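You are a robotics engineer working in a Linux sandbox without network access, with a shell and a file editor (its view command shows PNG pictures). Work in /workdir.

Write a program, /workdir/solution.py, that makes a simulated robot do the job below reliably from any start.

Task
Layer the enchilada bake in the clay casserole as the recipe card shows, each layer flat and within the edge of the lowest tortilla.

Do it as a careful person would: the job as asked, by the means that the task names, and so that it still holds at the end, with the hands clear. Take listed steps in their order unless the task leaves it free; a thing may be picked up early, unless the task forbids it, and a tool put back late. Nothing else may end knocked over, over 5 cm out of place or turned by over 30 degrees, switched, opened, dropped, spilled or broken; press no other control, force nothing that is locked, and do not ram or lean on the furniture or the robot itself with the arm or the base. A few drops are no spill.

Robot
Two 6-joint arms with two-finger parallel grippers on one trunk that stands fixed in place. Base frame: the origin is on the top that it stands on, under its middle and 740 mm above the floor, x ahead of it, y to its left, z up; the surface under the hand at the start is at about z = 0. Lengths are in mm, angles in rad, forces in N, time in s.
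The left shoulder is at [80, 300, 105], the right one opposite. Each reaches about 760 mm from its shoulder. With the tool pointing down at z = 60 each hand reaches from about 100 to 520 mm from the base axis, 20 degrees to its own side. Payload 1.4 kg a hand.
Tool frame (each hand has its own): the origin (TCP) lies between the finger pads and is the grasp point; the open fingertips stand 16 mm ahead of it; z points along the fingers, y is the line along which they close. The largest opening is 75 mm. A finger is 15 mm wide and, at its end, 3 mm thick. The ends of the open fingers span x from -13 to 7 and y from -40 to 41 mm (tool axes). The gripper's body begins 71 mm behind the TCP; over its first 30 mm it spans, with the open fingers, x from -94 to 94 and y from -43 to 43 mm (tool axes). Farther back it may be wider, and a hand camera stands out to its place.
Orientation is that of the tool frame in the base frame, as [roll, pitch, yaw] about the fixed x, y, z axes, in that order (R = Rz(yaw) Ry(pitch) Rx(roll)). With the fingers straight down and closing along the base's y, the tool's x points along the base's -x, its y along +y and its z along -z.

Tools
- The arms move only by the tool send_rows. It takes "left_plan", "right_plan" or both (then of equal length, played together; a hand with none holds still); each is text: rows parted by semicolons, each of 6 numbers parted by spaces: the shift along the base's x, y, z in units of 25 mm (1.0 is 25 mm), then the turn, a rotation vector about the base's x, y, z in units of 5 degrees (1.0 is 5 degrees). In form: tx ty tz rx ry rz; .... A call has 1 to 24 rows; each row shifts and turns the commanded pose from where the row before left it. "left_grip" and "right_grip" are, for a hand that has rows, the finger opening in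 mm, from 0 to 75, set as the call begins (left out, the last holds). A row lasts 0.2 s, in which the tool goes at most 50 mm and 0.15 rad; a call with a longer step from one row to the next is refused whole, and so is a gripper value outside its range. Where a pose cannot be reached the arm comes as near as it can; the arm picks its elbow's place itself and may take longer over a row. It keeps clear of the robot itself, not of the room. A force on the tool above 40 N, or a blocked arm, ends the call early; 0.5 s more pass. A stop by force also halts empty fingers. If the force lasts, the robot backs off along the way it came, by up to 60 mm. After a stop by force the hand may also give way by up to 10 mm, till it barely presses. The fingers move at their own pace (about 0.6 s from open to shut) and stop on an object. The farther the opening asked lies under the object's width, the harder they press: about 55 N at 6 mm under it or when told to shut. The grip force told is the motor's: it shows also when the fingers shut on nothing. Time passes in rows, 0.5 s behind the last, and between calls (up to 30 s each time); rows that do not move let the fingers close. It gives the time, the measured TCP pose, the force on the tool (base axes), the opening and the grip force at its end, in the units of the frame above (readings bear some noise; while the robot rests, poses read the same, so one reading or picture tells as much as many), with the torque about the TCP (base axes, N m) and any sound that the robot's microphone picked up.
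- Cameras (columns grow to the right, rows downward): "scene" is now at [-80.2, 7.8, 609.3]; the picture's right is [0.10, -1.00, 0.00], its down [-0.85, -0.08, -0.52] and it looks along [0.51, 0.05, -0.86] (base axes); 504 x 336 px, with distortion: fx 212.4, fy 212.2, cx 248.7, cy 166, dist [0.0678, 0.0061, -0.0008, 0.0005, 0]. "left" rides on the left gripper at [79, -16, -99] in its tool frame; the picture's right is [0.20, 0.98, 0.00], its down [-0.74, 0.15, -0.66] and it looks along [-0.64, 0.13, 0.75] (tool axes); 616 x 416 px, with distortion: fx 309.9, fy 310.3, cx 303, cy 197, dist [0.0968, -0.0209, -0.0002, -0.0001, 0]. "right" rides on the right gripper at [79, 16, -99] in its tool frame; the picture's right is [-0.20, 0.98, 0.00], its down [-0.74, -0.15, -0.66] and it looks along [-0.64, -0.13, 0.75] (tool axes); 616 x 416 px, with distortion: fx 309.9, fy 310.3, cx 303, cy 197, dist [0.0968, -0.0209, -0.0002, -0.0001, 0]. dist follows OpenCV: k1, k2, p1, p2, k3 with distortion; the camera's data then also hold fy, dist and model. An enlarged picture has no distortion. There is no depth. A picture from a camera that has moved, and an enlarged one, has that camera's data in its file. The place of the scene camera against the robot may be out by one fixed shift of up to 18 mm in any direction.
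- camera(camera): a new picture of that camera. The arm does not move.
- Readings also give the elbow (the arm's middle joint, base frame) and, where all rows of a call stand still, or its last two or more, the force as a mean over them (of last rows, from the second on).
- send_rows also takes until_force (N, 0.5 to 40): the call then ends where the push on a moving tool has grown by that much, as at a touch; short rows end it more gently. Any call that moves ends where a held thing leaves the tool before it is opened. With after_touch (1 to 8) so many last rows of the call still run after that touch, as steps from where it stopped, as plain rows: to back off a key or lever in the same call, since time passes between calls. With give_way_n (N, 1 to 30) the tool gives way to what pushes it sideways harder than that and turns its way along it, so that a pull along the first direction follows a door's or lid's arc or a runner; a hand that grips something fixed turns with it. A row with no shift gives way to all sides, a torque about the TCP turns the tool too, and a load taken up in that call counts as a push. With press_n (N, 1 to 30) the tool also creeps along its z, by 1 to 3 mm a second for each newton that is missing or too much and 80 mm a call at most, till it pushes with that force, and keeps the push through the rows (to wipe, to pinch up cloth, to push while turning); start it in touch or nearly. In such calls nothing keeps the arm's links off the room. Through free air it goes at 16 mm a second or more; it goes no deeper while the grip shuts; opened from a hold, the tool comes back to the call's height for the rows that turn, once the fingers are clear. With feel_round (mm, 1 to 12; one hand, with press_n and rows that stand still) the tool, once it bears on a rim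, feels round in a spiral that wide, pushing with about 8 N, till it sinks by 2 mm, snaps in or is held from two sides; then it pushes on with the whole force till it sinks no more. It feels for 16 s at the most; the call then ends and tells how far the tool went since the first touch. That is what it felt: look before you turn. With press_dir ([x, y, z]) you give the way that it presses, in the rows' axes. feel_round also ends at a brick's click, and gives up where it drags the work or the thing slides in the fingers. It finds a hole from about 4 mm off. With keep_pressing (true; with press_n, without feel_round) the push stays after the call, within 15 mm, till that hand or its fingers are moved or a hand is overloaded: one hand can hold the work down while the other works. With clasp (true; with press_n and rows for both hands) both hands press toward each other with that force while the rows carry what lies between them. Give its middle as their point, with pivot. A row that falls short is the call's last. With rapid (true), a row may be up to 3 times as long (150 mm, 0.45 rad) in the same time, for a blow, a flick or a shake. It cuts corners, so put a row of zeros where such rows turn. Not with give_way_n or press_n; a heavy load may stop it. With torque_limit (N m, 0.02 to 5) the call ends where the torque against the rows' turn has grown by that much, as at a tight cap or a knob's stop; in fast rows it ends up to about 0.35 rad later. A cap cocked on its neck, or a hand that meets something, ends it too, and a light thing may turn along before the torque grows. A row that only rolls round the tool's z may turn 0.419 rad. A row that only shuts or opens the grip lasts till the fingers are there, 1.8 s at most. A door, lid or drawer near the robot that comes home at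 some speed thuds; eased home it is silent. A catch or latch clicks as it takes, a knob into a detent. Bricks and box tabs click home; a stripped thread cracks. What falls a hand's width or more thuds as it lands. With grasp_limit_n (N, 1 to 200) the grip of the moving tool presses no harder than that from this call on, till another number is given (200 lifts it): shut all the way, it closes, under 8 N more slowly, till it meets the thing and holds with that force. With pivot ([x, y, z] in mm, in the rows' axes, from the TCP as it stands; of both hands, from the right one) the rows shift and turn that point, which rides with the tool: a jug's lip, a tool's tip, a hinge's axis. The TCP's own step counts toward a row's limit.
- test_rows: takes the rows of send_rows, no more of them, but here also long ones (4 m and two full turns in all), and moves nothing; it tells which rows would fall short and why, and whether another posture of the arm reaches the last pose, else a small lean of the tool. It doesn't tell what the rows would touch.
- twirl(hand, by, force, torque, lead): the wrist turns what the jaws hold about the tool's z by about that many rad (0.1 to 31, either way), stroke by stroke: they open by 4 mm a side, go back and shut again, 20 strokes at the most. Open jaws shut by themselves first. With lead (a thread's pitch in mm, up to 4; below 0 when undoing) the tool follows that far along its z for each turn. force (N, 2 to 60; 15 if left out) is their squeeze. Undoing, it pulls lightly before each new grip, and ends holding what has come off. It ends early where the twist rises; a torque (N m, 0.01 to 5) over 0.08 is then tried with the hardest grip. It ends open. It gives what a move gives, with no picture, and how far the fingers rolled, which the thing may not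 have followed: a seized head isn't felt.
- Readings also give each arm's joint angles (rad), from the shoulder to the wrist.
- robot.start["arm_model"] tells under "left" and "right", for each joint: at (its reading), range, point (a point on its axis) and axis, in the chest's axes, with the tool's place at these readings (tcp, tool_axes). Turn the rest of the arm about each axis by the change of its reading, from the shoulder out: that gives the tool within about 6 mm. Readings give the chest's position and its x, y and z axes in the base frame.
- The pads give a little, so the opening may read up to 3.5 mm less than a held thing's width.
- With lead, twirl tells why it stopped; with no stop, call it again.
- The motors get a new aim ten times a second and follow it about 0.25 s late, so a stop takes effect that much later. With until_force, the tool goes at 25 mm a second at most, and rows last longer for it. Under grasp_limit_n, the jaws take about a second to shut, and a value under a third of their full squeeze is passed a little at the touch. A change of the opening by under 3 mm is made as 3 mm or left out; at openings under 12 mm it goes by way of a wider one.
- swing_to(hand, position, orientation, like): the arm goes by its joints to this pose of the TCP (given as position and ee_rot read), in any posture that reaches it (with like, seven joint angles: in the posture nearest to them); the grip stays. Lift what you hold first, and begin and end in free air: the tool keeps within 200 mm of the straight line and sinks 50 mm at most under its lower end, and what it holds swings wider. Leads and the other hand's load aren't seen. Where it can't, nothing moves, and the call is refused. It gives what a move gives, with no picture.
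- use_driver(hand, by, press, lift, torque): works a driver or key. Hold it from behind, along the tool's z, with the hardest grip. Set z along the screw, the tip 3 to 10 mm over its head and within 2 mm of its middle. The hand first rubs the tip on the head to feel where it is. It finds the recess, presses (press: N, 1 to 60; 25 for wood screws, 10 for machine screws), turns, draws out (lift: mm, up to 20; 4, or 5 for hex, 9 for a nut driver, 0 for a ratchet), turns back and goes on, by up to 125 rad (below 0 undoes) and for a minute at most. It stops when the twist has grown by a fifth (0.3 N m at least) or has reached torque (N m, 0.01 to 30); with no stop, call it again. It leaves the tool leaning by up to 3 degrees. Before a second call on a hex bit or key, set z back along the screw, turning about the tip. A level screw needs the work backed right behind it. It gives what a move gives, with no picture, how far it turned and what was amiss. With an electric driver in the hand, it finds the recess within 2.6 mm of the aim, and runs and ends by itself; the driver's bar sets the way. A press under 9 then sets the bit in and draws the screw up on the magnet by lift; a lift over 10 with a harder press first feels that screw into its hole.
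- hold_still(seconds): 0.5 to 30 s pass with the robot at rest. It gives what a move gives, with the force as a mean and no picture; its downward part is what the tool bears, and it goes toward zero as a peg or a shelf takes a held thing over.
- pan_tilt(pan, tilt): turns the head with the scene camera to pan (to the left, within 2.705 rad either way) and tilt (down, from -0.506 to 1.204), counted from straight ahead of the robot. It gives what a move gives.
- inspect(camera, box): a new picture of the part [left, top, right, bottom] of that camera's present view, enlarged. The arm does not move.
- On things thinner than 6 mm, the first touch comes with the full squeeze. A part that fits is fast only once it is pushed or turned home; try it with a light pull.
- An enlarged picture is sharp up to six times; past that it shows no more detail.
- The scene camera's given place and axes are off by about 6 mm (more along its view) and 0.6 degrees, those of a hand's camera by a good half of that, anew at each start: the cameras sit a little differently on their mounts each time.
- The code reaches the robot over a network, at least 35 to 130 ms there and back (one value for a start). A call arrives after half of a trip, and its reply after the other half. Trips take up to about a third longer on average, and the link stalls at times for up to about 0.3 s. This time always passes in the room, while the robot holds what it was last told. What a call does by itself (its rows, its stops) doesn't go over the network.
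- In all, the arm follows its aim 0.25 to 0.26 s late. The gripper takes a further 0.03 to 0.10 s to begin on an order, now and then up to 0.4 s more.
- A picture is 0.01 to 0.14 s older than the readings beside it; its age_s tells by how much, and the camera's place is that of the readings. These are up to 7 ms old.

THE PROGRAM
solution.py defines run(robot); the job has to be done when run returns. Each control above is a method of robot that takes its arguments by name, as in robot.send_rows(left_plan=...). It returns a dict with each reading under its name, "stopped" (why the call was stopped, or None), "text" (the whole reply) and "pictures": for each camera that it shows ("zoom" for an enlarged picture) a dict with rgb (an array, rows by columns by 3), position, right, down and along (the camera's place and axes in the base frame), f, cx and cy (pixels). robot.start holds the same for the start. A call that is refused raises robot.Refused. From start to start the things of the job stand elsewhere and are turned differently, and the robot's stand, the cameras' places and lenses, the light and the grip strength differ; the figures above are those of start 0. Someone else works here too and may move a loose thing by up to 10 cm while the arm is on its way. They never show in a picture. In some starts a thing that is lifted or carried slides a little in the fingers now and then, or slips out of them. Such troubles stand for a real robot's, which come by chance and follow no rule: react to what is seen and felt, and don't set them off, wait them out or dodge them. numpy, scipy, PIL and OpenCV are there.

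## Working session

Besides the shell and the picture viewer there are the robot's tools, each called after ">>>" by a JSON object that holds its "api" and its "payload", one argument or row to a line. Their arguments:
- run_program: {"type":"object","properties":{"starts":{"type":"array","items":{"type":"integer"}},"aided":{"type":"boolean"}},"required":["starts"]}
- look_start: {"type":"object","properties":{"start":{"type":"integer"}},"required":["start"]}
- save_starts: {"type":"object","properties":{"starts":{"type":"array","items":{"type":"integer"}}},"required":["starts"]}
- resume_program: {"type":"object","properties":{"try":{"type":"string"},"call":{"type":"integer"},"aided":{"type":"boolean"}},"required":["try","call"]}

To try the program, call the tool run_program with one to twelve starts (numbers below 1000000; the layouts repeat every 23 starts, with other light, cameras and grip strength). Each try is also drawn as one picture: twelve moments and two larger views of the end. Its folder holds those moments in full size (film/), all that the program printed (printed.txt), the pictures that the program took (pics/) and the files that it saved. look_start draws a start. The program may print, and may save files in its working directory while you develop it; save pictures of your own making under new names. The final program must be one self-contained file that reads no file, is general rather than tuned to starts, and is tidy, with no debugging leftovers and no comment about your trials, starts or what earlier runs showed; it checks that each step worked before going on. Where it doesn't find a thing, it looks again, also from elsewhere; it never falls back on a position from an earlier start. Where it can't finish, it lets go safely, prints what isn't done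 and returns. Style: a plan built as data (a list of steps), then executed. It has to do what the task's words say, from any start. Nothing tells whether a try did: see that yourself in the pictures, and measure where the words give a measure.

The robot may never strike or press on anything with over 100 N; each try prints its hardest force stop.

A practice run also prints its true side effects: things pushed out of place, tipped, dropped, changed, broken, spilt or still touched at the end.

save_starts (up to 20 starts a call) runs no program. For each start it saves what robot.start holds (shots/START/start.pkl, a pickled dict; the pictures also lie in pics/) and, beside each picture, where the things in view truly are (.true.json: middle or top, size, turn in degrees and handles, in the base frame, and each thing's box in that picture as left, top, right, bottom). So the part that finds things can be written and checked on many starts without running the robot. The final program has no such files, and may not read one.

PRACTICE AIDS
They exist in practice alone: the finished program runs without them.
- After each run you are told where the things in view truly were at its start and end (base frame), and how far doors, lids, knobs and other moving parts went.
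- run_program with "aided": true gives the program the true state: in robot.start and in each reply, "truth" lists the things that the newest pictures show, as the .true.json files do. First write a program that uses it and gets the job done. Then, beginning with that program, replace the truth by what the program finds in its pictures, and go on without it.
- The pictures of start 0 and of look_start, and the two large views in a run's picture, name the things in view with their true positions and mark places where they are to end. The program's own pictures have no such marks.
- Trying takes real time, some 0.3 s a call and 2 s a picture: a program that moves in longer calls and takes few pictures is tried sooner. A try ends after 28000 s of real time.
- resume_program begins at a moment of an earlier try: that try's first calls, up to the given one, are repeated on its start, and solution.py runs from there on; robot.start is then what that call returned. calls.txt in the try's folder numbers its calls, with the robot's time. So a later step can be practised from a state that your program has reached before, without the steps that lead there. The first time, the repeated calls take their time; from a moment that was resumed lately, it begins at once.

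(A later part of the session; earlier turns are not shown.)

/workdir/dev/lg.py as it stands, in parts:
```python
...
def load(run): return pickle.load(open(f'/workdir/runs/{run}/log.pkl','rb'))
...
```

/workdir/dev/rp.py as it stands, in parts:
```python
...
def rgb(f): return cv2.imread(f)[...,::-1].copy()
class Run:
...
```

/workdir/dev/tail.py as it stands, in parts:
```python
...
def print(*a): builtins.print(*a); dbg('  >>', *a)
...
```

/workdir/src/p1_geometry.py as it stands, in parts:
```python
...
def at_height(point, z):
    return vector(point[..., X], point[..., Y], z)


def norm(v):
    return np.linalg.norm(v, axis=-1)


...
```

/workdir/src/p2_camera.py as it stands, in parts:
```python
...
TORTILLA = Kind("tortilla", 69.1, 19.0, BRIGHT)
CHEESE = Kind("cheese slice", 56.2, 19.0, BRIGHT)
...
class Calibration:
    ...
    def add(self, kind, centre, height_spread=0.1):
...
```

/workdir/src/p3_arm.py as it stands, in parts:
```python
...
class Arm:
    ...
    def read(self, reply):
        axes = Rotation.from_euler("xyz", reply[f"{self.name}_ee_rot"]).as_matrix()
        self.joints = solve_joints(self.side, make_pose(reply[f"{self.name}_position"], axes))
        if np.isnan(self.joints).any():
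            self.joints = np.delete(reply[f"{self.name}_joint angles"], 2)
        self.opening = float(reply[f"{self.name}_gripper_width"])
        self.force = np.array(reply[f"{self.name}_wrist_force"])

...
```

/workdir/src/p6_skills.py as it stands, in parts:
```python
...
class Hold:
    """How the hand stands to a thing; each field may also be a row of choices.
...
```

```bash
cd /workdir && cat src/p5_room.py && sed -n 1,110p src/p2_camera.py
```

```text
# ------------------------------------------------------------------------------------ planning

def outside(*beyond):
    """The distance from a box, given how far a point lies beyond each of its sides; below 0 inside."""
    return np.sqrt((np.maximum(beyond, 0)**2).sum(0)) + np.minimum(np.max(beyond, 0), 0)


@dataclass
class Room:
    """What the arms have to keep clear of: the casserole, the card, the walls, the low things and each other."""
    arms: list
    dish: np.ndarray = None
    card: np.ndarray = None
    back_wall: float = np.inf
    right_wall: float = -np.inf
    racks: list = field(default_factory=list)
    looks: np.ndarray = field(default_factory=lambda: np.zeros(TABLE.shape[:2]))

    def on_card(self, points):
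        """Points in the card's frame: x into its face, z up along it."""
        face = self.card @ spin(Y, CARD_LEAN)
        return (points - place_of(face)) @ face[:3, :3]

    def distance(self, points):
        """How far each point is from the nearest tall thing, below 0 inside it."""
        gaps = [self.back_wall - points[..., X], points[..., Y] - self.right_wall]
        if self.dish is not None:
            out = norm(points[..., :2] - self.dish[:2])
            inner = np.interp(points[..., Z], [DISH_FLOOR, DISH.height], [DISH_FLOOR_RADIUS, DISH.radius - RIM_WIDTH])
            gaps.append(outside(np.maximum(inner - out, out - DISH.radius), points[..., Z] - DISH.height))
        if self.card is not None:
            local = self.on_card(points)
            before, past = -local[..., X], abs(local[..., Y]) - CARD_WIDTH / 2
            over = points[..., Z] - CARD_HEIGHT * np.cos(CARD_LEAN)
            gaps += [outside(abs(before + 8) - 8, past, over), outside(before, past + CARD_OVERHANG, over)]
        return np.min(gaps, 0)

    def headroom(self, points):
        """How far each point is from the slate, the racks and the toppings."""
        mounds = self.racks + [(arm.model.centre(m), m.kind.radius) for arm in self.arms
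                               for m in arm.model.known(*TOPPINGS)]
        gap = points[..., Z] - SLATE_HEIGHT
        near = points[..., Z] < 60
        low = points[near]
        gap[near] = np.min([gap[near], *(np.maximum(norm(low[:, :2] - top[:2]) - radius, low[:, Z] - top[Z])
                                         for top, radius in mounds)], 0)
        return gap

    def hides(self, points, eye):
        """Which of the points can't be seen from there for the card or the casserole."""
        hidden = np.zeros(np.broadcast_shapes(points.shape, eye.shape)[:-1], bool)
        if self.card is not None:
            near, far = self.on_card(eye), self.on_card(points)
            crossing = far + (near - far) * far[..., :1] / (far[..., :1] - near[..., :1] + 1e-9)
            hidden |= (far[..., X] > -3) & (abs(crossing[..., Y]) < CARD_WIDTH / 2 + 6) & (crossing[..., Z] < CARD_HEIGHT)
        if self.dish is not None:
            crossing = points + (eye - points) * (DISH.height - points[..., 2:]) / (eye[..., 2:] - points[..., 2:])
            hidden |= (norm(crossing[..., :2] - self.dish[:2]) < DISH.radius) & (points[..., Z] < DISH.height)
        return hidden

    def open_table(self, points, eye):
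        """Which of the points lie on a part of the table that can be seen from there."""
        off_racks = np.all([norm(points[..., :2] - top[:2]) > radius for top, radius in self.racks], 0)
        return (self.distance(points) > 0) & ~self.hides(points, eye) & off_racks

    def clearance(self, arm, q, opening, low=False, load=None):
        """How much room the arm has at each set of joint readings, in mm; below 0 where it can't go.

        With low, the fingers may be down among the low things, and the hand close over them. load
        holds points of what hangs from the fingertips.
        """
        result = np.full(q.shape[:-1], -np.inf)
        within = joint_room(q) > 0
        q = q[within]
        links = arm.model.links(q)
        fingers, body = (carry(links[-1], points) for points in hand_shape(arm.side, opening))
        if load is not None:
            body = np.concatenate([body, tip_of(links[-1])[:, None] + load], 1)
        hand, balls = np.concatenate([fingers, body], 1), housings(links)
        gaps = [self.distance(hand).min(1), (self.distance(balls) - HOUSING_RADII).min(1),
                (self.headroom(body) + SLATE_HEIGHT if low else self.headroom(hand)).min(1),
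                self_clearance(arm.side, q, opening),
                250 * joint_room(q), 70 * (q[:, 2] - ELBOW_LEAST)]
        for other in self.arms:
            if other is not arm:
                spine = place_of(np.array(arm_links(other.side, other.joints)))
                gaps += [from_segment(np.concatenate([body, balls], 1), a, b).min(1) - girth
                         for a, b, girth in zip(spine, spine[1:], (90, 110, 120, 160))]
        result[within] = np.min(gaps, 0)
        return result

    def pose_clearance(self, arm, poses, opening, low=False, load=None):
        return self.clearance(arm, arm.model.joints(poses), opening, low, load)


def raised(poses, height):
    return shift(UP * height) @ poses


def stance(arm, heading, reach, height, pitch):
    """Joint angles that hold the fingertips straight out from the shoulder."""
    return arm.model.joints(tip_pose(at_height(arm.base + np.asarray(reach)[..., None] * level(heading), height),
                                     heading, np.radians(pitch)))


def route(arm, room, goal, opening, load=None):
    """Stations on a short and clear way to these joint angles."""
    if joint_room(goal) < 0:
        raise NoRoom(f"the {arm.name} arm does not reach there")
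    ends = np.array([arm.joints, goal])
    wanted = min(18, room.clearance(arm, ends, opening, load=load).min() - 2)
    if room.clearance(arm, np.linspace(*ends, 24), opening, load=load).min() >= wanted:
        return [goal]
    heading, posture, roll = grid(-arm.side * np.linspace(*ends[:, 0], 3), range(3), [*ends[:, 5], 0])
    hubs = stance(arm, heading, *np.array([[260, 205, 68], [340, 185, 72], [210, 150, 82]])[posture].T)
    hubs[:, 5] = roll
    above = [arm.model.joints(raised(arm.model.tool(ends), height)) for height in (30, 75)]
    stations = np.concatenate([*above, hubs])
    stations = np.r_[ends, stations[room.clearance(arm, stations, opening, load=load) >= wanted]]
    a, b = np.triu_indices(len(stations), 1)
    clear = room.clearance(arm, np.linspace(stations[a], stations[b], 14), opening, load=load).min(0)
    costs = np.zeros((len(stations),) * 2)
    costs[a, b] = np.where(clear >= min(wanted, 6),
                           0.5 + norm(stations[a] - stations[b]) + 0.2 * np.maximum(wanted - clear, 0), 0)
    onward = dijkstra(costs, directed=False, indices=1, return_predecessors=True)[1]
    if onward[0] < 0:
        raise NoRoom(f"the {arm.name} arm has no clear way")
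    way = [onward[0]]
    while way[-1] != 1:
        way.append(onward[way[-1]])
    return list(stations[way])


def viewpoint(arm, room, points, distance, opening, unlike=()):
    """Joint angles from which the hand camera has a steep, open view of the points, unlike some earlier ones."""
    centre = points.mean(0)
    width, height = arm.model.lens.size
    turn, pitch, roll, column, far = grid(np.radians([-70, -35, 0, 35, 70]), np.radians(np.arange(45, 110, 9)),
                                          np.radians(np.arange(-108, 109, 24)), [0.2, 0.35, 0.5, 0.65, 0.8], [1, 1.3, 1.6])
    tools = tip_pose(np.zeros(3), bearing(centre - arm.base) + turn, pitch, roll)
    cameras = tools @ arm.model.mounted()
    spots = np.c_[column * width, (0.2 + 0.4 * abs(column - 0.5)) * height]
    rays = np.einsum("nij,nj->ni", cameras[:, :3, :3], arm.model.lens.rays(spots))
    eyes = centre - (far * distance)[:, None] * rays
    poses = shift(eyes - place_of(cameras)) @ tools
    joints = arm.model.joints(poses)
    usable = room.clearance(arm, joints, opening) > 22
    if not usable.any():
        raise NoRoom(f"the {arm.name} camera can't get a view")
    shown = lookup(arm.model.free_view(opening), arm.model.project(poses[usable] @ arm.model.mounted(), points))
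    shown &= ~room.hides(points, eyes[usable, None])
    joints = joints[usable]
    score = 2 * shown.mean(-1) - 2 * rays[usable, Z] - 0.8 * far[usable] - 0.12 * norm(joints - arm.joints)
    for earlier in unlike:
        score += 0.6 * np.minimum(norm(joints - earlier), 1.0)
    return joints[score.argmax()]


def resting(arm, room):
    """Joint angles at which the arm is drawn in and turned out of the other one's way."""
    options = stance(arm, arm.side * np.radians(np.arange(45, -20, -5)), 215, 160, 76)
    return options[np.minimum(room.clearance(arm, options, arm.opening), 22).argmax()]


# ------------------------------------------------------------------------------------ pictures

class Lens:
    """Maps between points in a camera's frame and its pixels."""

    def __init__(self, picture):
        self.size = np.array(picture["rgb"].shape[1::-1])
        self.focal = np.array([picture["f"], picture.get("fy", picture["f"])])
        self.middle = np.array([picture["cx"], picture["cy"]])
        self.radial = np.asarray(picture.get("dist", [0, 0]), float)[:2]

    def stretch(self, plane):
        r2 = np.minimum((plane**2).sum(-1, keepdims=True), 2.5)
        return 1 + r2 * (self.radial[0] + r2 * self.radial[1])

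    def pixels(self, points):
        plane = points[..., :2] / np.maximum(points[..., 2:], 1e-3)
        return plane * self.stretch(plane) * self.focal + self.middle

    def rays(self, pixels):
        plane = seen = (pixels - self.middle) / self.focal
        for _ in range(6):
            plane = seen / self.stretch(plane)
        rays = vector(plane[..., 0], plane[..., 1], 1)
        return rays / norm(rays)[..., None]


def seen_from(camera, points):
    return (points - place_of(camera)[..., None, :]) @ camera[..., :3, :3]


def lookup(mask, pixels):
    """The mask's values at these pixels; False outside it."""
    size = np.array(mask.shape[::-1])
    pixels = np.nan_to_num(pixels, nan=-1.0)
    index = np.clip(pixels, 0, size - 1).astype(int)
    return mask[index[..., 1], index[..., 0]] & ((pixels >= 0) & (pixels < size)).all(-1)


BRIGHT, PALE, RED, GREEN, WARM = (1, 0, 0), (0, 0, 1), (1, -1, 0), (-0.6, 1, -0.4), (1, 0, -1)


def tinted(rgb, tint):
    """A weighted sum of the colours' logarithms; with weights that add up to 0, shade hardly changes it."""
    return np.log(rgb + np.float32(12)) @ np.float32(tint)


class Shot:
    """A hand camera's picture, the joint angles at which it was taken, and the part that the hand leaves free."""

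    def __init__(self, rgb, joints, free):
        self.rgb, self.joints, self.free = cv2.GaussianBlur(rgb, (0, 0), 0.8), joints, free
        self.plain_green = np.median(tinted(self.rgb[::4, ::4], GREEN))

    def channel(self, tint):
        return tinted(self.rgb, tint)


def find_edges(image, pixels, reach, least):
    """Where the image falls most steeply across an outline, going to its left-hand side.

    Gives the outline's normals, the edge points, and which of those are clear edges.
    """
    along = np.gradient(pixels, axis=0)
    normals = np.c_[-along[:, 1], along[:, 0]] / (norm(along)[:, None] + 1e-9)
    steps = np.arange(-reach - 1, reach + 1.01, 0.25)
    samples = pixels[:, None] + steps[:, None] * normals[:, None]
    fall = -4 * np.gradient(map_coordinates(image, samples.T[::-1], order=1, mode="nearest").T, axis=1)
    best = fall.argmax(1)
    clear = (fall.max(1) > least) & (abs(steps[best]) <= reach)
    return normals, samples[np.arange(len(best)), best], clear


# -------------------------------------------------------------------------------------- things

def mushroom_face(x, y):
    cap = (np.hypot(x / 19.3, (y + 4) / 21.8) < 1) & (y > -4.5)
    gills = np.hypot((abs(x) - 12) / 4.8, (y + 1.6) / 2.1) < 1
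    return cap & ~gills | (abs(x) < 6.5) & (y > -17.5) & (y < 0)


def onion_face(x, y):
    return (np.hypot(x, y + 11) < 22) & (y > -11)


@dataclass(frozen=True)
class Kind:
    """A kind of thing: its size, the height of its edge, the tint in which it stands out, by how much
    it is greener than the table, and its face unless that is round."""
    name: str
    radius: float
    height: float
    tint: tuple
    greener: tuple = (-np.inf, np.inf)
    face: object = None

    def covers(self, x, y):
        return self.face(x, y) if self.face else np.hypot(x, y) < self.radius


DISH = Kind("casserole", 100.0, 43.0, RED)
TORTILLA = Kind("tortilla", 69.1, 19.0, BRIGHT)
CHEESE = Kind("cheese slice", 56.2, 19.0, BRIGHT)
MUSHROOM = Kind("mushroom slice", 20.0, 10.0, PALE, (-0.03, 0.04), mushroom_face)
ONION = Kind("onion slice", 24.0, 10.0, PALE, (0.018, 0.11), onion_face)
JALAPENO = Kind("jalapeno ring", 14.0, 10.0, GREEN, (0.12, np.inf))
SHEETS, TOPPINGS = (TORTILLA, CHEESE), (MUSHROOM, ONION, JALAPENO)
ROUNDS = (DISH, *SHEETS)
```

```bash
cd /workdir && cat mont.py && sed -n 110,347p src/p2_camera.py
```

```text
import cv2,sys,numpy as np
def mont(files,cols,out,scale=1.0,labels=None):
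    ims=[cv2.imread(f) if isinstance(f,str) else f for f in files]
    ims=[cv2.resize(i,None,fx=scale,fy=scale,interpolation=cv2.INTER_CUBIC if scale>1 else cv2.INTER_AREA) for i in ims]
    h=max(i.shape[0] for i in ims);w=max(i.shape[1] for i in ims)
    rows=(len(ims)+cols-1)//cols
    M=np.zeros((rows*h,cols*w,3),np.uint8)
    for k,i in enumerate(ims):
        r,c=divmod(k,cols);M[r*h:r*h+i.shape[0],c*w:c*w+i.shape[1]]=i
        if labels: cv2.putText(M,str(labels[k]),(c*w+4,r*h+16),0,0.55,(255,255,0),2)
    cv2.imwrite(out,M)
if __name__=='__main__':
    out,cols,scale=sys.argv[1],int(sys.argv[2]),float(sys.argv[3])
    import os
    mont(sys.argv[4:],cols,out,scale,[os.path.basename(f)[:-4] for f in sys.argv[4:]])
ROUNDS = (DISH, *SHEETS)
RIM_WIDTH, DISH_FLOOR, DISH_FLOOR_RADIUS = 6.0, 7.0, 85.0
SHEET_THICKNESS, TOPPING_THICKNESS, SLATE_HEIGHT = 2.0, 10.0, 8.0
SLAT_WIDTH, SLAT_HEIGHT, SLAT_PITCH = 14.0, 18.0, {TORTILLA: 43.7, CHEESE: 46.5}
CARD_WIDTH, CARD_HEIGHT, CARD_OVERHANG, CARD_LEAN = 420.0, 297.0, 35.0, np.radians(27)


# --------------------------------------------------------------------------------- calibration

@dataclass
class Lie:
    """How a topping lies: which way and how far off the slate begins, its lean on that edge, its face's height."""
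    uphill: float = 0.0
    edge: float = np.inf
    tilt: float = 0.0
    height: float = TOPPING_THICKNESS

    @property
    def slope(self):
        return np.tan(self.tilt) * level(self.uphill)

    @property
    def normal(self):
        return np.cos(self.tilt) * (UP - self.slope)


@dataclass(eq=False)
class Landmark:
    """A thing whose middle and wavy outline are part of an arm's calibration."""
    kind: Kind
    index: np.ndarray
    yaw: float = 0.0
    support: float = 0.0
    lie: Lie = None

    def centre(self, state):
        return state[self.index[:3]]

    def outline(self, state, inset=0.0):
        angle = np.arange(72) * 2 * np.pi / 72
        waves = np.c_[np.cos(3 * angle), np.sin(3 * angle), np.cos(7 * angle), np.sin(7 * angle)]
        return ring(self.centre(state), self.kind.radius - inset + waves @ state[self.index[3:]])


class Calibration:
    """A Kalman filter over one arm's errors and the places of the things it has seen."""

    OFFSET, SAG, BASE, MOUNT, TWIST, SLACK = (slice(0, 6), slice(6, 10), slice(10, 13),
                                              slice(13, 16), slice(16, 19), slice(19, 25))
    SLACK_SIZE = np.array([0.002, 0.002, 0.002, 0.003, 0.004, 0.004])
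    PIXEL_NOISE = 1.5

    def __init__(self, side, joints, picture):
        self.side, self.first, self.last = side, joints, joints
        self.lens = Lens(picture)
        axes = np.array([picture["right"], picture["down"], picture["along"]]).T
        camera = make_pose(picture["position"], Rotation.from_matrix(axes).as_matrix())
        self.mount = np.linalg.inv(tool_pose(side, joints)) @ camera
        self.state = np.zeros(25)
        self.state[1], self.state[self.SAG] = -0.021, (0.019, 0.024, 0.15, 0.1)
        spread = np.r_[0.01, 0.012, 0.015, 0.025, 0.03, 0.04, 0.004, 0.008, 0.04, 0.06,
                       3, 3, 3, 4, 3, 4, 0.004, 0.004, 0.004, self.SLACK_SIZE]
        self.covariance = np.diag(spread**2)
        self.landmarks = []

    def bent(self, q, state):
        error = state[self.OFFSET] + state[self.SLACK] + np.zeros_like(q)
        error[..., 1:5] += state[self.SAG] * gravity_load(self.side, q)
        return error

    def base_shift(self, state):
        """The readings are about right where the arm starts, whatever its joints' errors."""
        error = self.bent(self.first, state) - state[self.SLACK]
        read, true = tool_pose(self.side, np.array([self.first, self.first + error]))
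        return state[self.BASE] + place_of(read) - place_of(true)

    def links(self, q, state=None):
        """Where the arm's links truly are at these joint readings."""
        state = self.state if state is None else state
        return shift(self.base_shift(state)) @ np.array(arm_links(self.side, q + self.bent(q, state)))

    def tool(self, q, state=None):
        return self.links(q, state)[-1]

    def joints(self, pose):
        """The joint readings at which the tool is truly at this pose."""
        true = solve_joints(self.side, shift(-self.base_shift(self.state)) @ pose)
        return true - self.bent(true - self.bent(true, self.state), self.state)

    def mounted(self, state=None):
        state = self.state if state is None else state
        return shift(state[self.MOUNT]) @ self.mount @ make_pose(
            np.zeros(3), Rotation.from_rotvec(state[self.TWIST]).as_matrix())

    def camera(self, q, state=None):
        return self.tool(q, state) @ self.mounted(state)

    def project(self, camera, points):
        return self.lens.pixels(seen_from(camera, points))

    def locate(self, shot, pixel, height):
        """The point at this height that shows at the pixel."""
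        camera = self.camera(shot.joints)
        ray = camera[:3, :3] @ self.lens.rays(pixel)
        return place_of(camera) + ray * (height - place_of(camera)[Z]) / ray[Z]

    def free_view(self, opening):
        """The part of the picture that isn't hidden by the hand."""
        width, height = self.lens.size
        hidden = np.zeros((height, width), np.uint8)
        finger = np.r_[FINGER_OUTLINE, [[6, 26, -56], [6, 26, -66], [6, 0, -66], [-75, 2, -58]]]
        for sign in (-1, 1):
            corners = np.clip(self.project(self.mounted(), on_finger(finger, sign, opening)), -5000, 5000)
            cv2.fillConvexPoly(hidden, cv2.convexHull(corners.round().astype(np.int32)), 1)
        slider = self.project(self.mounted(), vector(10, np.array([-40, 0, 40]), -63))
        hidden[int(slider[:, 1].min()):] = 1
        hidden[:1] = hidden[:, :1] = hidden[:, -1:] = 1
        return cv2.dilate(hidden, np.ones((11, 11), np.uint8)) == 0

    def move_on(self, q):
        """The play in the joints settles anew as they turn."""
        keep = np.ones(len(self.state))
        keep[self.SLACK] = np.exp(-norm(q - self.last) / 0.4 - 0.05)
        self.state = self.state * keep
        self.covariance = self.covariance * np.outer(keep, keep)
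        self.covariance[self.SLACK, self.SLACK] += np.diag((1 - keep[self.SLACK]**2) * self.SLACK_SIZE**2)
        self.last = q

    def add(self, kind, centre, height_spread=0.1):
        landmark = Landmark(kind, len(self.state) + np.arange(7))
        self.state = np.r_[self.state, centre, np.zeros(4)]
        self.covariance = np.pad(self.covariance, (0, 7))
        self.covariance[landmark.index, landmark.index] = np.r_[40, 40, height_spread,
                                                                np.full(4, 0.6 if kind in SHEETS else 0.01)]**2
        self.landmarks.append(landmark)
        return landmark

    def drop(self, landmark):
        self.state = np.delete(self.state, landmark.index)
        self.covariance = np.delete(np.delete(self.covariance, landmark.index, 0), landmark.index, 1)
        self.landmarks.remove(landmark)
        for other in self.landmarks:
            other.index = other.index - 7 * (other.index[0] > landmark.index[0])

    def loosen(self, landmark, spread):
        """Allows that the thing may have shifted by about that much."""
        self.covariance[landmark.index[:2], landmark.index[:2]] += spread**2

    def centre(self, landmark):
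        return landmark.centre(self.state)

    def known(self, *kinds):
        return [landmark for landmark in self.landmarks if landmark.kind in kinds]

    def nearest(self, kind, place, within):
        near = [m for m in self.known(kind) if norm((self.centre(m) - place)[:2]) < within]
        return min(near, key=lambda m: norm(self.centre(m) - place), default=None)

    def fuse(self, measure, landmarks, reaches, noise=PIXEL_NOISE):
        """Updates the filter; measure(reach) gives a function that tells a state's misses, in pixels."""
        prior, weight = self.state.copy(), np.linalg.inv(self.covariance)
        used = np.concatenate([np.arange(self.SLACK.stop), *(landmark.index for landmark in landmarks)])
        nudges = np.diag(np.sqrt(np.diag(self.covariance)) * 1e-3)[used]
        for reach in reaches:
            misses, origin = measure(reach), self.state
            miss = misses(origin)
            slope = np.zeros((len(miss), len(origin)))
            slope[:, used] = np.array([(misses(origin + nudge) - miss) / nudge.max() for nudge in nudges]).T
            for _ in range(4):
                left = miss + slope @ (self.state - origin)
                trust = slope.T / (noise**2 * (1 + (left / (reach / 3))**2))
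                information = weight + trust @ slope
                self.state = self.state - np.linalg.solve(information, trust @ left + weight @ (self.state - prior))
        self.covariance = np.linalg.inv(information)

    def fit_points(self, shot, landmarks, pixels, noise):
        """Refines the filter from the pixels at which the landmarks' middles show."""
        def misses(state):
            centres = np.array([landmark.centre(state) for landmark in landmarks])
            return (self.project(self.camera(shot.joints, state), centres) - pixels).ravel()

        self.fuse(lambda reach: misses, landmarks, (300, 8 * noise), noise)

    def fit_outlines(self, outlines, curves, landmarks, reaches):
        """Pulls outlines onto the edges in pictures; tells for each how many points show and how many fit.

        outlines(state) gives the pixels of each; curves holds for each the image, its mask of
        usable pixels, the least contrast, and which points count.
        """
        def search(reach):
            for pixels, (image, free, least, counts) in zip(outlines(self.state), curves):
                normals, edges, clear = find_edges(image, pixels, reach, least)
                shown = lookup(free, pixels) & counts
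                yield normals * (shown & clear & lookup(free, edges))[:, None], edges, shown, pixels

        def measure(reach):
            normals, edges, *_ = map(np.concatenate, zip(*search(reach)))
            return lambda state: ((np.concatenate(outlines(state)) - edges) * normals).sum(1)

        self.fuse(measure, landmarks, reaches)
        return [(shown.sum(), (normals.any(1) & (norm(pixels - edges) < 1.5)).sum())
                for normals, edges, shown, pixels in search(3)]

    def fit_fingers(self, shots, opening):
        """Finds how the camera sits on the hand, from the fingers' outline against changing backgrounds."""
        image = tinted(np.mean([shot.rgb for shot in shots], 0), BRIGHT)
        outline = subdivide(FINGER_OUTLINE, 6)
        fingers = [on_finger(outline, sign, opening)[::-sign] for sign in (-1, 1)]
        curves = [(-image, np.ones(image.shape, bool), 0.05, True)] * 2
        self.fit_outlines(lambda state: [self.project(self.mounted(state), finger) for finger in fingers],
                          curves, [], (24, 12, 5, 3))

    def fit_rounds(self, shot, landmarks, reaches=(10, 5, 3)):
        """Refines the filter from the edges of round things, and notes each one's share of fitting edge."""
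        if not landmarks:
            return
        eye = place_of(self.camera(shot.joints))
        parts, curves = [], []
        for landmark in landmarks:
            if landmark.kind is DISH:
                rim = landmark.outline(self.state)
                outward = (rim - self.centre(landmark)) / DISH.radius
                wall_hidden = ((eye - rim) * outward).sum(1) < 0.1 * (eye[Z] - DISH.height)
                parts += [(landmark, 0.0), (landmark, RIM_WIDTH)]
                curves += [(shot.channel(RED), shot.free, 0.035, wall_hidden),
                           (-shot.channel((0.5, 0.5, 0)), shot.free, 0.035, True)]
            else:
                parts.append((landmark, 0.0))
                curves.append((shot.channel(landmark.kind.tint), shot.free, 0.04, True))

        def outlines(state):
            camera = self.camera(shot.joints, state)
            return [self.project(camera, landmark.outline(state, inset)) for landmark, inset in parts]

        counts = self.fit_outlines(outlines, curves, landmarks, reaches)
        for landmark in landmarks:
            shown, fitting = np.sum([c for c, part in zip(counts, parts) if part[0] is landmark], 0)
            landmark.support = fitting / max(shown, 20)
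```

```bash
cd /workdir && cat > dev/zooms.py <<'EOF'
exec(open('/workdir/dev/rp.py').read())
def zooms(name):
    r=Run(name); N=[n for n in pickle.load(open(r.dir+'/notes.pkl','rb')) if n[0]=='zoom']; out=[]
    for _,i,tag,arm,hold,(dish,off,q),height,held in N:
        rep=r.calls[i][3]; pic=dict(rep['pictures']['zoom']); pic['rgb']=rgb(r.file[i]); T=rep['truth']
        kind=TORTILLA if 'tort' in tag else CHEESE
        d=[t for t in T if 'cass' in t['name']][0]; dc=at_height(np.array(d['centre'],float),0)
        L=[t for t in T if kind.name[:4] in t['name'] and norm((t['centre']-dc)[:2])<70]; t=max(L,key=lambda t:t['centre'][2])
        low=[t for t in T if 'tort' in t['name'] and norm((t['centre']-dc)[:2])<70]; low=min(low,key=lambda t:t['centre'][2])
        out.append(dict(run=name,i=i,tag=tag,arm=arm,hold=Hold(**hold),dish=dish,off=off,q=q,height=height,held=held,pic=pic,kind=kind,dc=dc,t=t,low=low,layer=int(tag[6]),whole=r.st['pictures']['scene']))
    return out
RUNS=sorted(os.path.basename(d) for d in glob.glob('/workdir/runs/020_start*'))
EOF
cat > tmp/z1.py <<'EOF'
exec(open('/workdir/dev/zooms.py').read())
print(RUNS)
ims=[]
for name in RUNS[:4]:
    Z_=zooms(name); seen=set()
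    for z in Z_:
        if z['held'] and z['layer'] not in seen:
            seen.add(z['layer']); ims.append(cv2.resize(z['pic']['rgb'][...,::-1],(336,260)))
    while len(ims)%6: ims.append(np.zeros_like(ims[0]))
    print(name,len(Z_),Z_[0]['pic']['rgb'].shape,Z_[0]['dc'],Z_[0]['pic']['f'])
cv2.imwrite('tmp/z1.png',np.vstack([np.hstack(ims[i:i+6]) for i in range(0,len(ims),6)]))
print(Z_[0]['t'])
EOF
python3 tmp/z1.py
```

```text
['020_start11', '020_start14', '020_start15', '020_start16', '020_start20', '020_start21', '020_start22', '020_start25', '020_start26', '020_start30', '020_start31', '020_start9']
020_start11 17 (332, 504, 3) [316. 133.   0.] 1712.7
020_start14 16 (332, 504, 3) [321.  26.   0.] 962.5
020_start15 13 (332, 504, 3) [325. 127.   0.] 3136.4
020_start16 17 (332, 504, 3) [359. 134.   0.] 2429.3
{'name': 'sauced tortilla', 'centre': [366.0, 126.0, 12.0], 'corners': [[303.0, 95.0, 15.0], [378.0, 60.0, 8.0], [433.0, 141.0, 8.0], [352.0, 194.0, 17.0]], 'top_z': 40.0, 'own_corners': [[433.0, 111.0, 8.0], [380.0, 193.0, 9.0], [310.0, 136.0, 36.0], [349.0, 59.0, 8.0]], 'lies_open': 1.0}
```

View /workdir/tmp/z1.png

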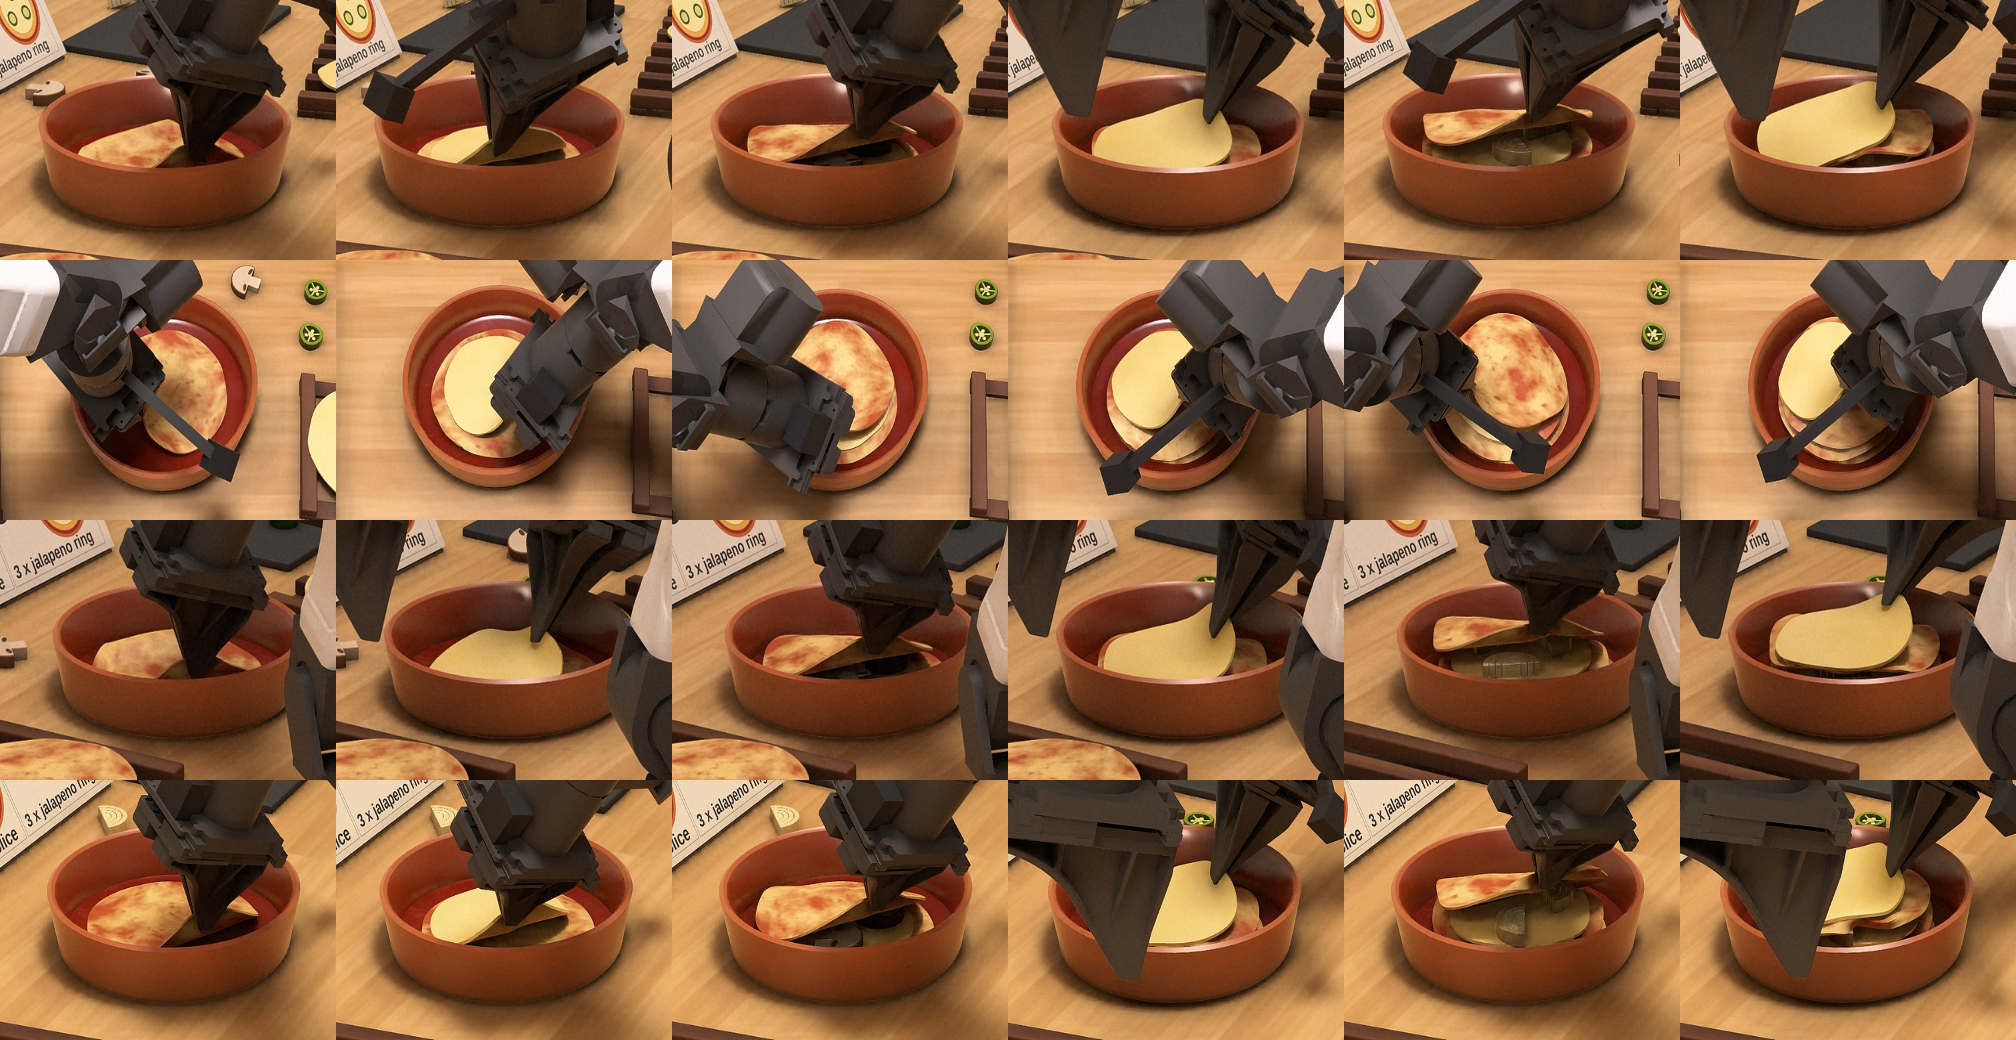

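```bash
cd /workdir && cat > tmp/z2.py <<'EOF'
import pickle,glob,numpy as np
np.set_printoptions(precision=2,suppress=True)
for d in sorted(glob.glob('shots/*'),key=lambda d:int(d.split('/')[1])):
    s=pickle.load(open(d+'/start.pkl','rb')); p=s['pictures']['scene']
    print(d[6:],np.round(p['position']),np.array(p['along']),round(p['f']),s.get('head pan, tilt'))
EOF
python3 tmp/z2.py | head -70
```

```text
0 [-80.   8. 609.] [ 0.51  0.05 -0.86] 212 [0.098, 1.028]
1 [-486.  852.  627.] [ 0.63 -0.67 -0.4 ] 448 None
2 [-838. 1346. 1528.] [ 0.52 -0.57 -0.64] 448 None
3 [-156. -354. 1441.] [ 0.31  0.07 -0.95] 448 None
4 [-60. 921. 359.] [ 0.4  -0.86 -0.32] 448 None
5 [  98.   68. 1115.] [ 0.2   0.02 -0.98] 448 None
6 [-530.  962.  697.] [ 0.63 -0.64 -0.44] 448 None
7 [-74.  18. 618.] [ 0.59  0.12 -0.8 ] 184 [0.201, 0.927]
8 [-63.   2. 630.] [ 0.69  0.02 -0.72] 255 [0.023, 0.803]
9 [-78.  18. 614.] [ 0.55  0.12 -0.83] 245 [0.22, 0.977]
10 [-445. 1436.  612.] [ 0.44 -0.84 -0.31] 448 None
11 [-70. 904. 346.] [ 0.42 -0.85 -0.32] 448 None
12 [-550.  873.  521.] [ 0.69 -0.66 -0.31] 448 None
13 [-33. 885. 350.] [ 0.39 -0.86 -0.32] 448 None
14 [-62.  -0. 630.] [ 0.7   0.   -0.71] 193 [0.0, 0.794]
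15 [-564. 1409.  620.] [ 0.53 -0.79 -0.31] 448 None
16 [-213. 1161.  595.] [ 0.4  -0.82 -0.4 ] 448 None
17 [-176. 1223.  597.] [ 0.36 -0.84 -0.41] 448 None
18 [-484. 1419.  823.] [ 0.46 -0.77 -0.44] 448 None
19 [ -69. -248. 1412.] [ 0.3   0.13 -0.94] 448 None
20 [-212. 1196.  465.] [ 0.41 -0.86 -0.3 ] 448 None
21 [-66.  12. 626.] [ 0.66  0.09 -0.75] 219 [0.133, 0.841]
22 [-71.  14. 620.] [ 0.61  0.09 -0.79] 205 [0.152, 0.908]
23 [-514. 1500.  658.] [ 0.47 -0.81 -0.33] 448 None
24 [-65.  -7. 627.] [ 0.68 -0.05 -0.74] 230 [-0.073, 0.826]
25 [-77.  15. 613.] [ 0.55  0.1  -0.83] 246 [0.176, 0.979]
26 [-293.  462.  548.] [ 0.64 -0.62 -0.46] 411 None
27 [-68.  15. 624.] [ 0.64  0.11 -0.76] 226 [0.166, 0.862]
28 [-181. 1205.  523.] [ 0.38 -0.86 -0.34] 448 None
29 [-349. 1159.  577.] [ 0.49 -0.78 -0.38] 448 None
30 [-70.   9. 621.] [ 0.62  0.06 -0.78] 254 [0.101, 0.894]
31 [-306.  646. 1143.] [ 0.47 -0.49 -0.74] 445 None
32 [-506. 1406.  737.] [ 0.49 -0.79 -0.38] 448 None
33 [-206.  505. 1270.] [ 0.36 -0.37 -0.85] 448 None
34 [-128.  857.  409.] [ 0.48 -0.79 -0.39] 441 None
35 [-446. 1453.  517.] [ 0.45 -0.86 -0.25] 448 None
36 [-734. 1206.  752.] [ 0.63 -0.67 -0.39] 448 None
37 [-69.   7. 621.] [ 0.63  0.05 -0.78] 186 [0.079, 0.888]
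38 [-610. 1407.  510.] [ 0.56 -0.79 -0.24] 448 None
39 [-359. 1126.  413.] [ 0.54 -0.81 -0.25] 448 None
```

```bash
cd /workdir && cat > tmp/z3.py <<'EOF'
exec(open('/workdir/dev/zooms.py').read())
ims=[]
for name in RUNS[:4]:
    r=Run(name); ks=[k for k,x in enumerate(r.snaps) if x['fn'][0]=='lay_sheet']
    ks=ks[1::2]
    for k in ks[:6]: ims.append(cv2.resize(r.img(k),(336,227),interpolation=cv2.INTER_AREA))
cv2.imwrite('tmp/z1.png',np.vstack([np.hstack(ims[i:i+6]) for i in range(0,len(ims),6)]))
EOF
python3 tmp/z3.py
```

```text
(no output)
```

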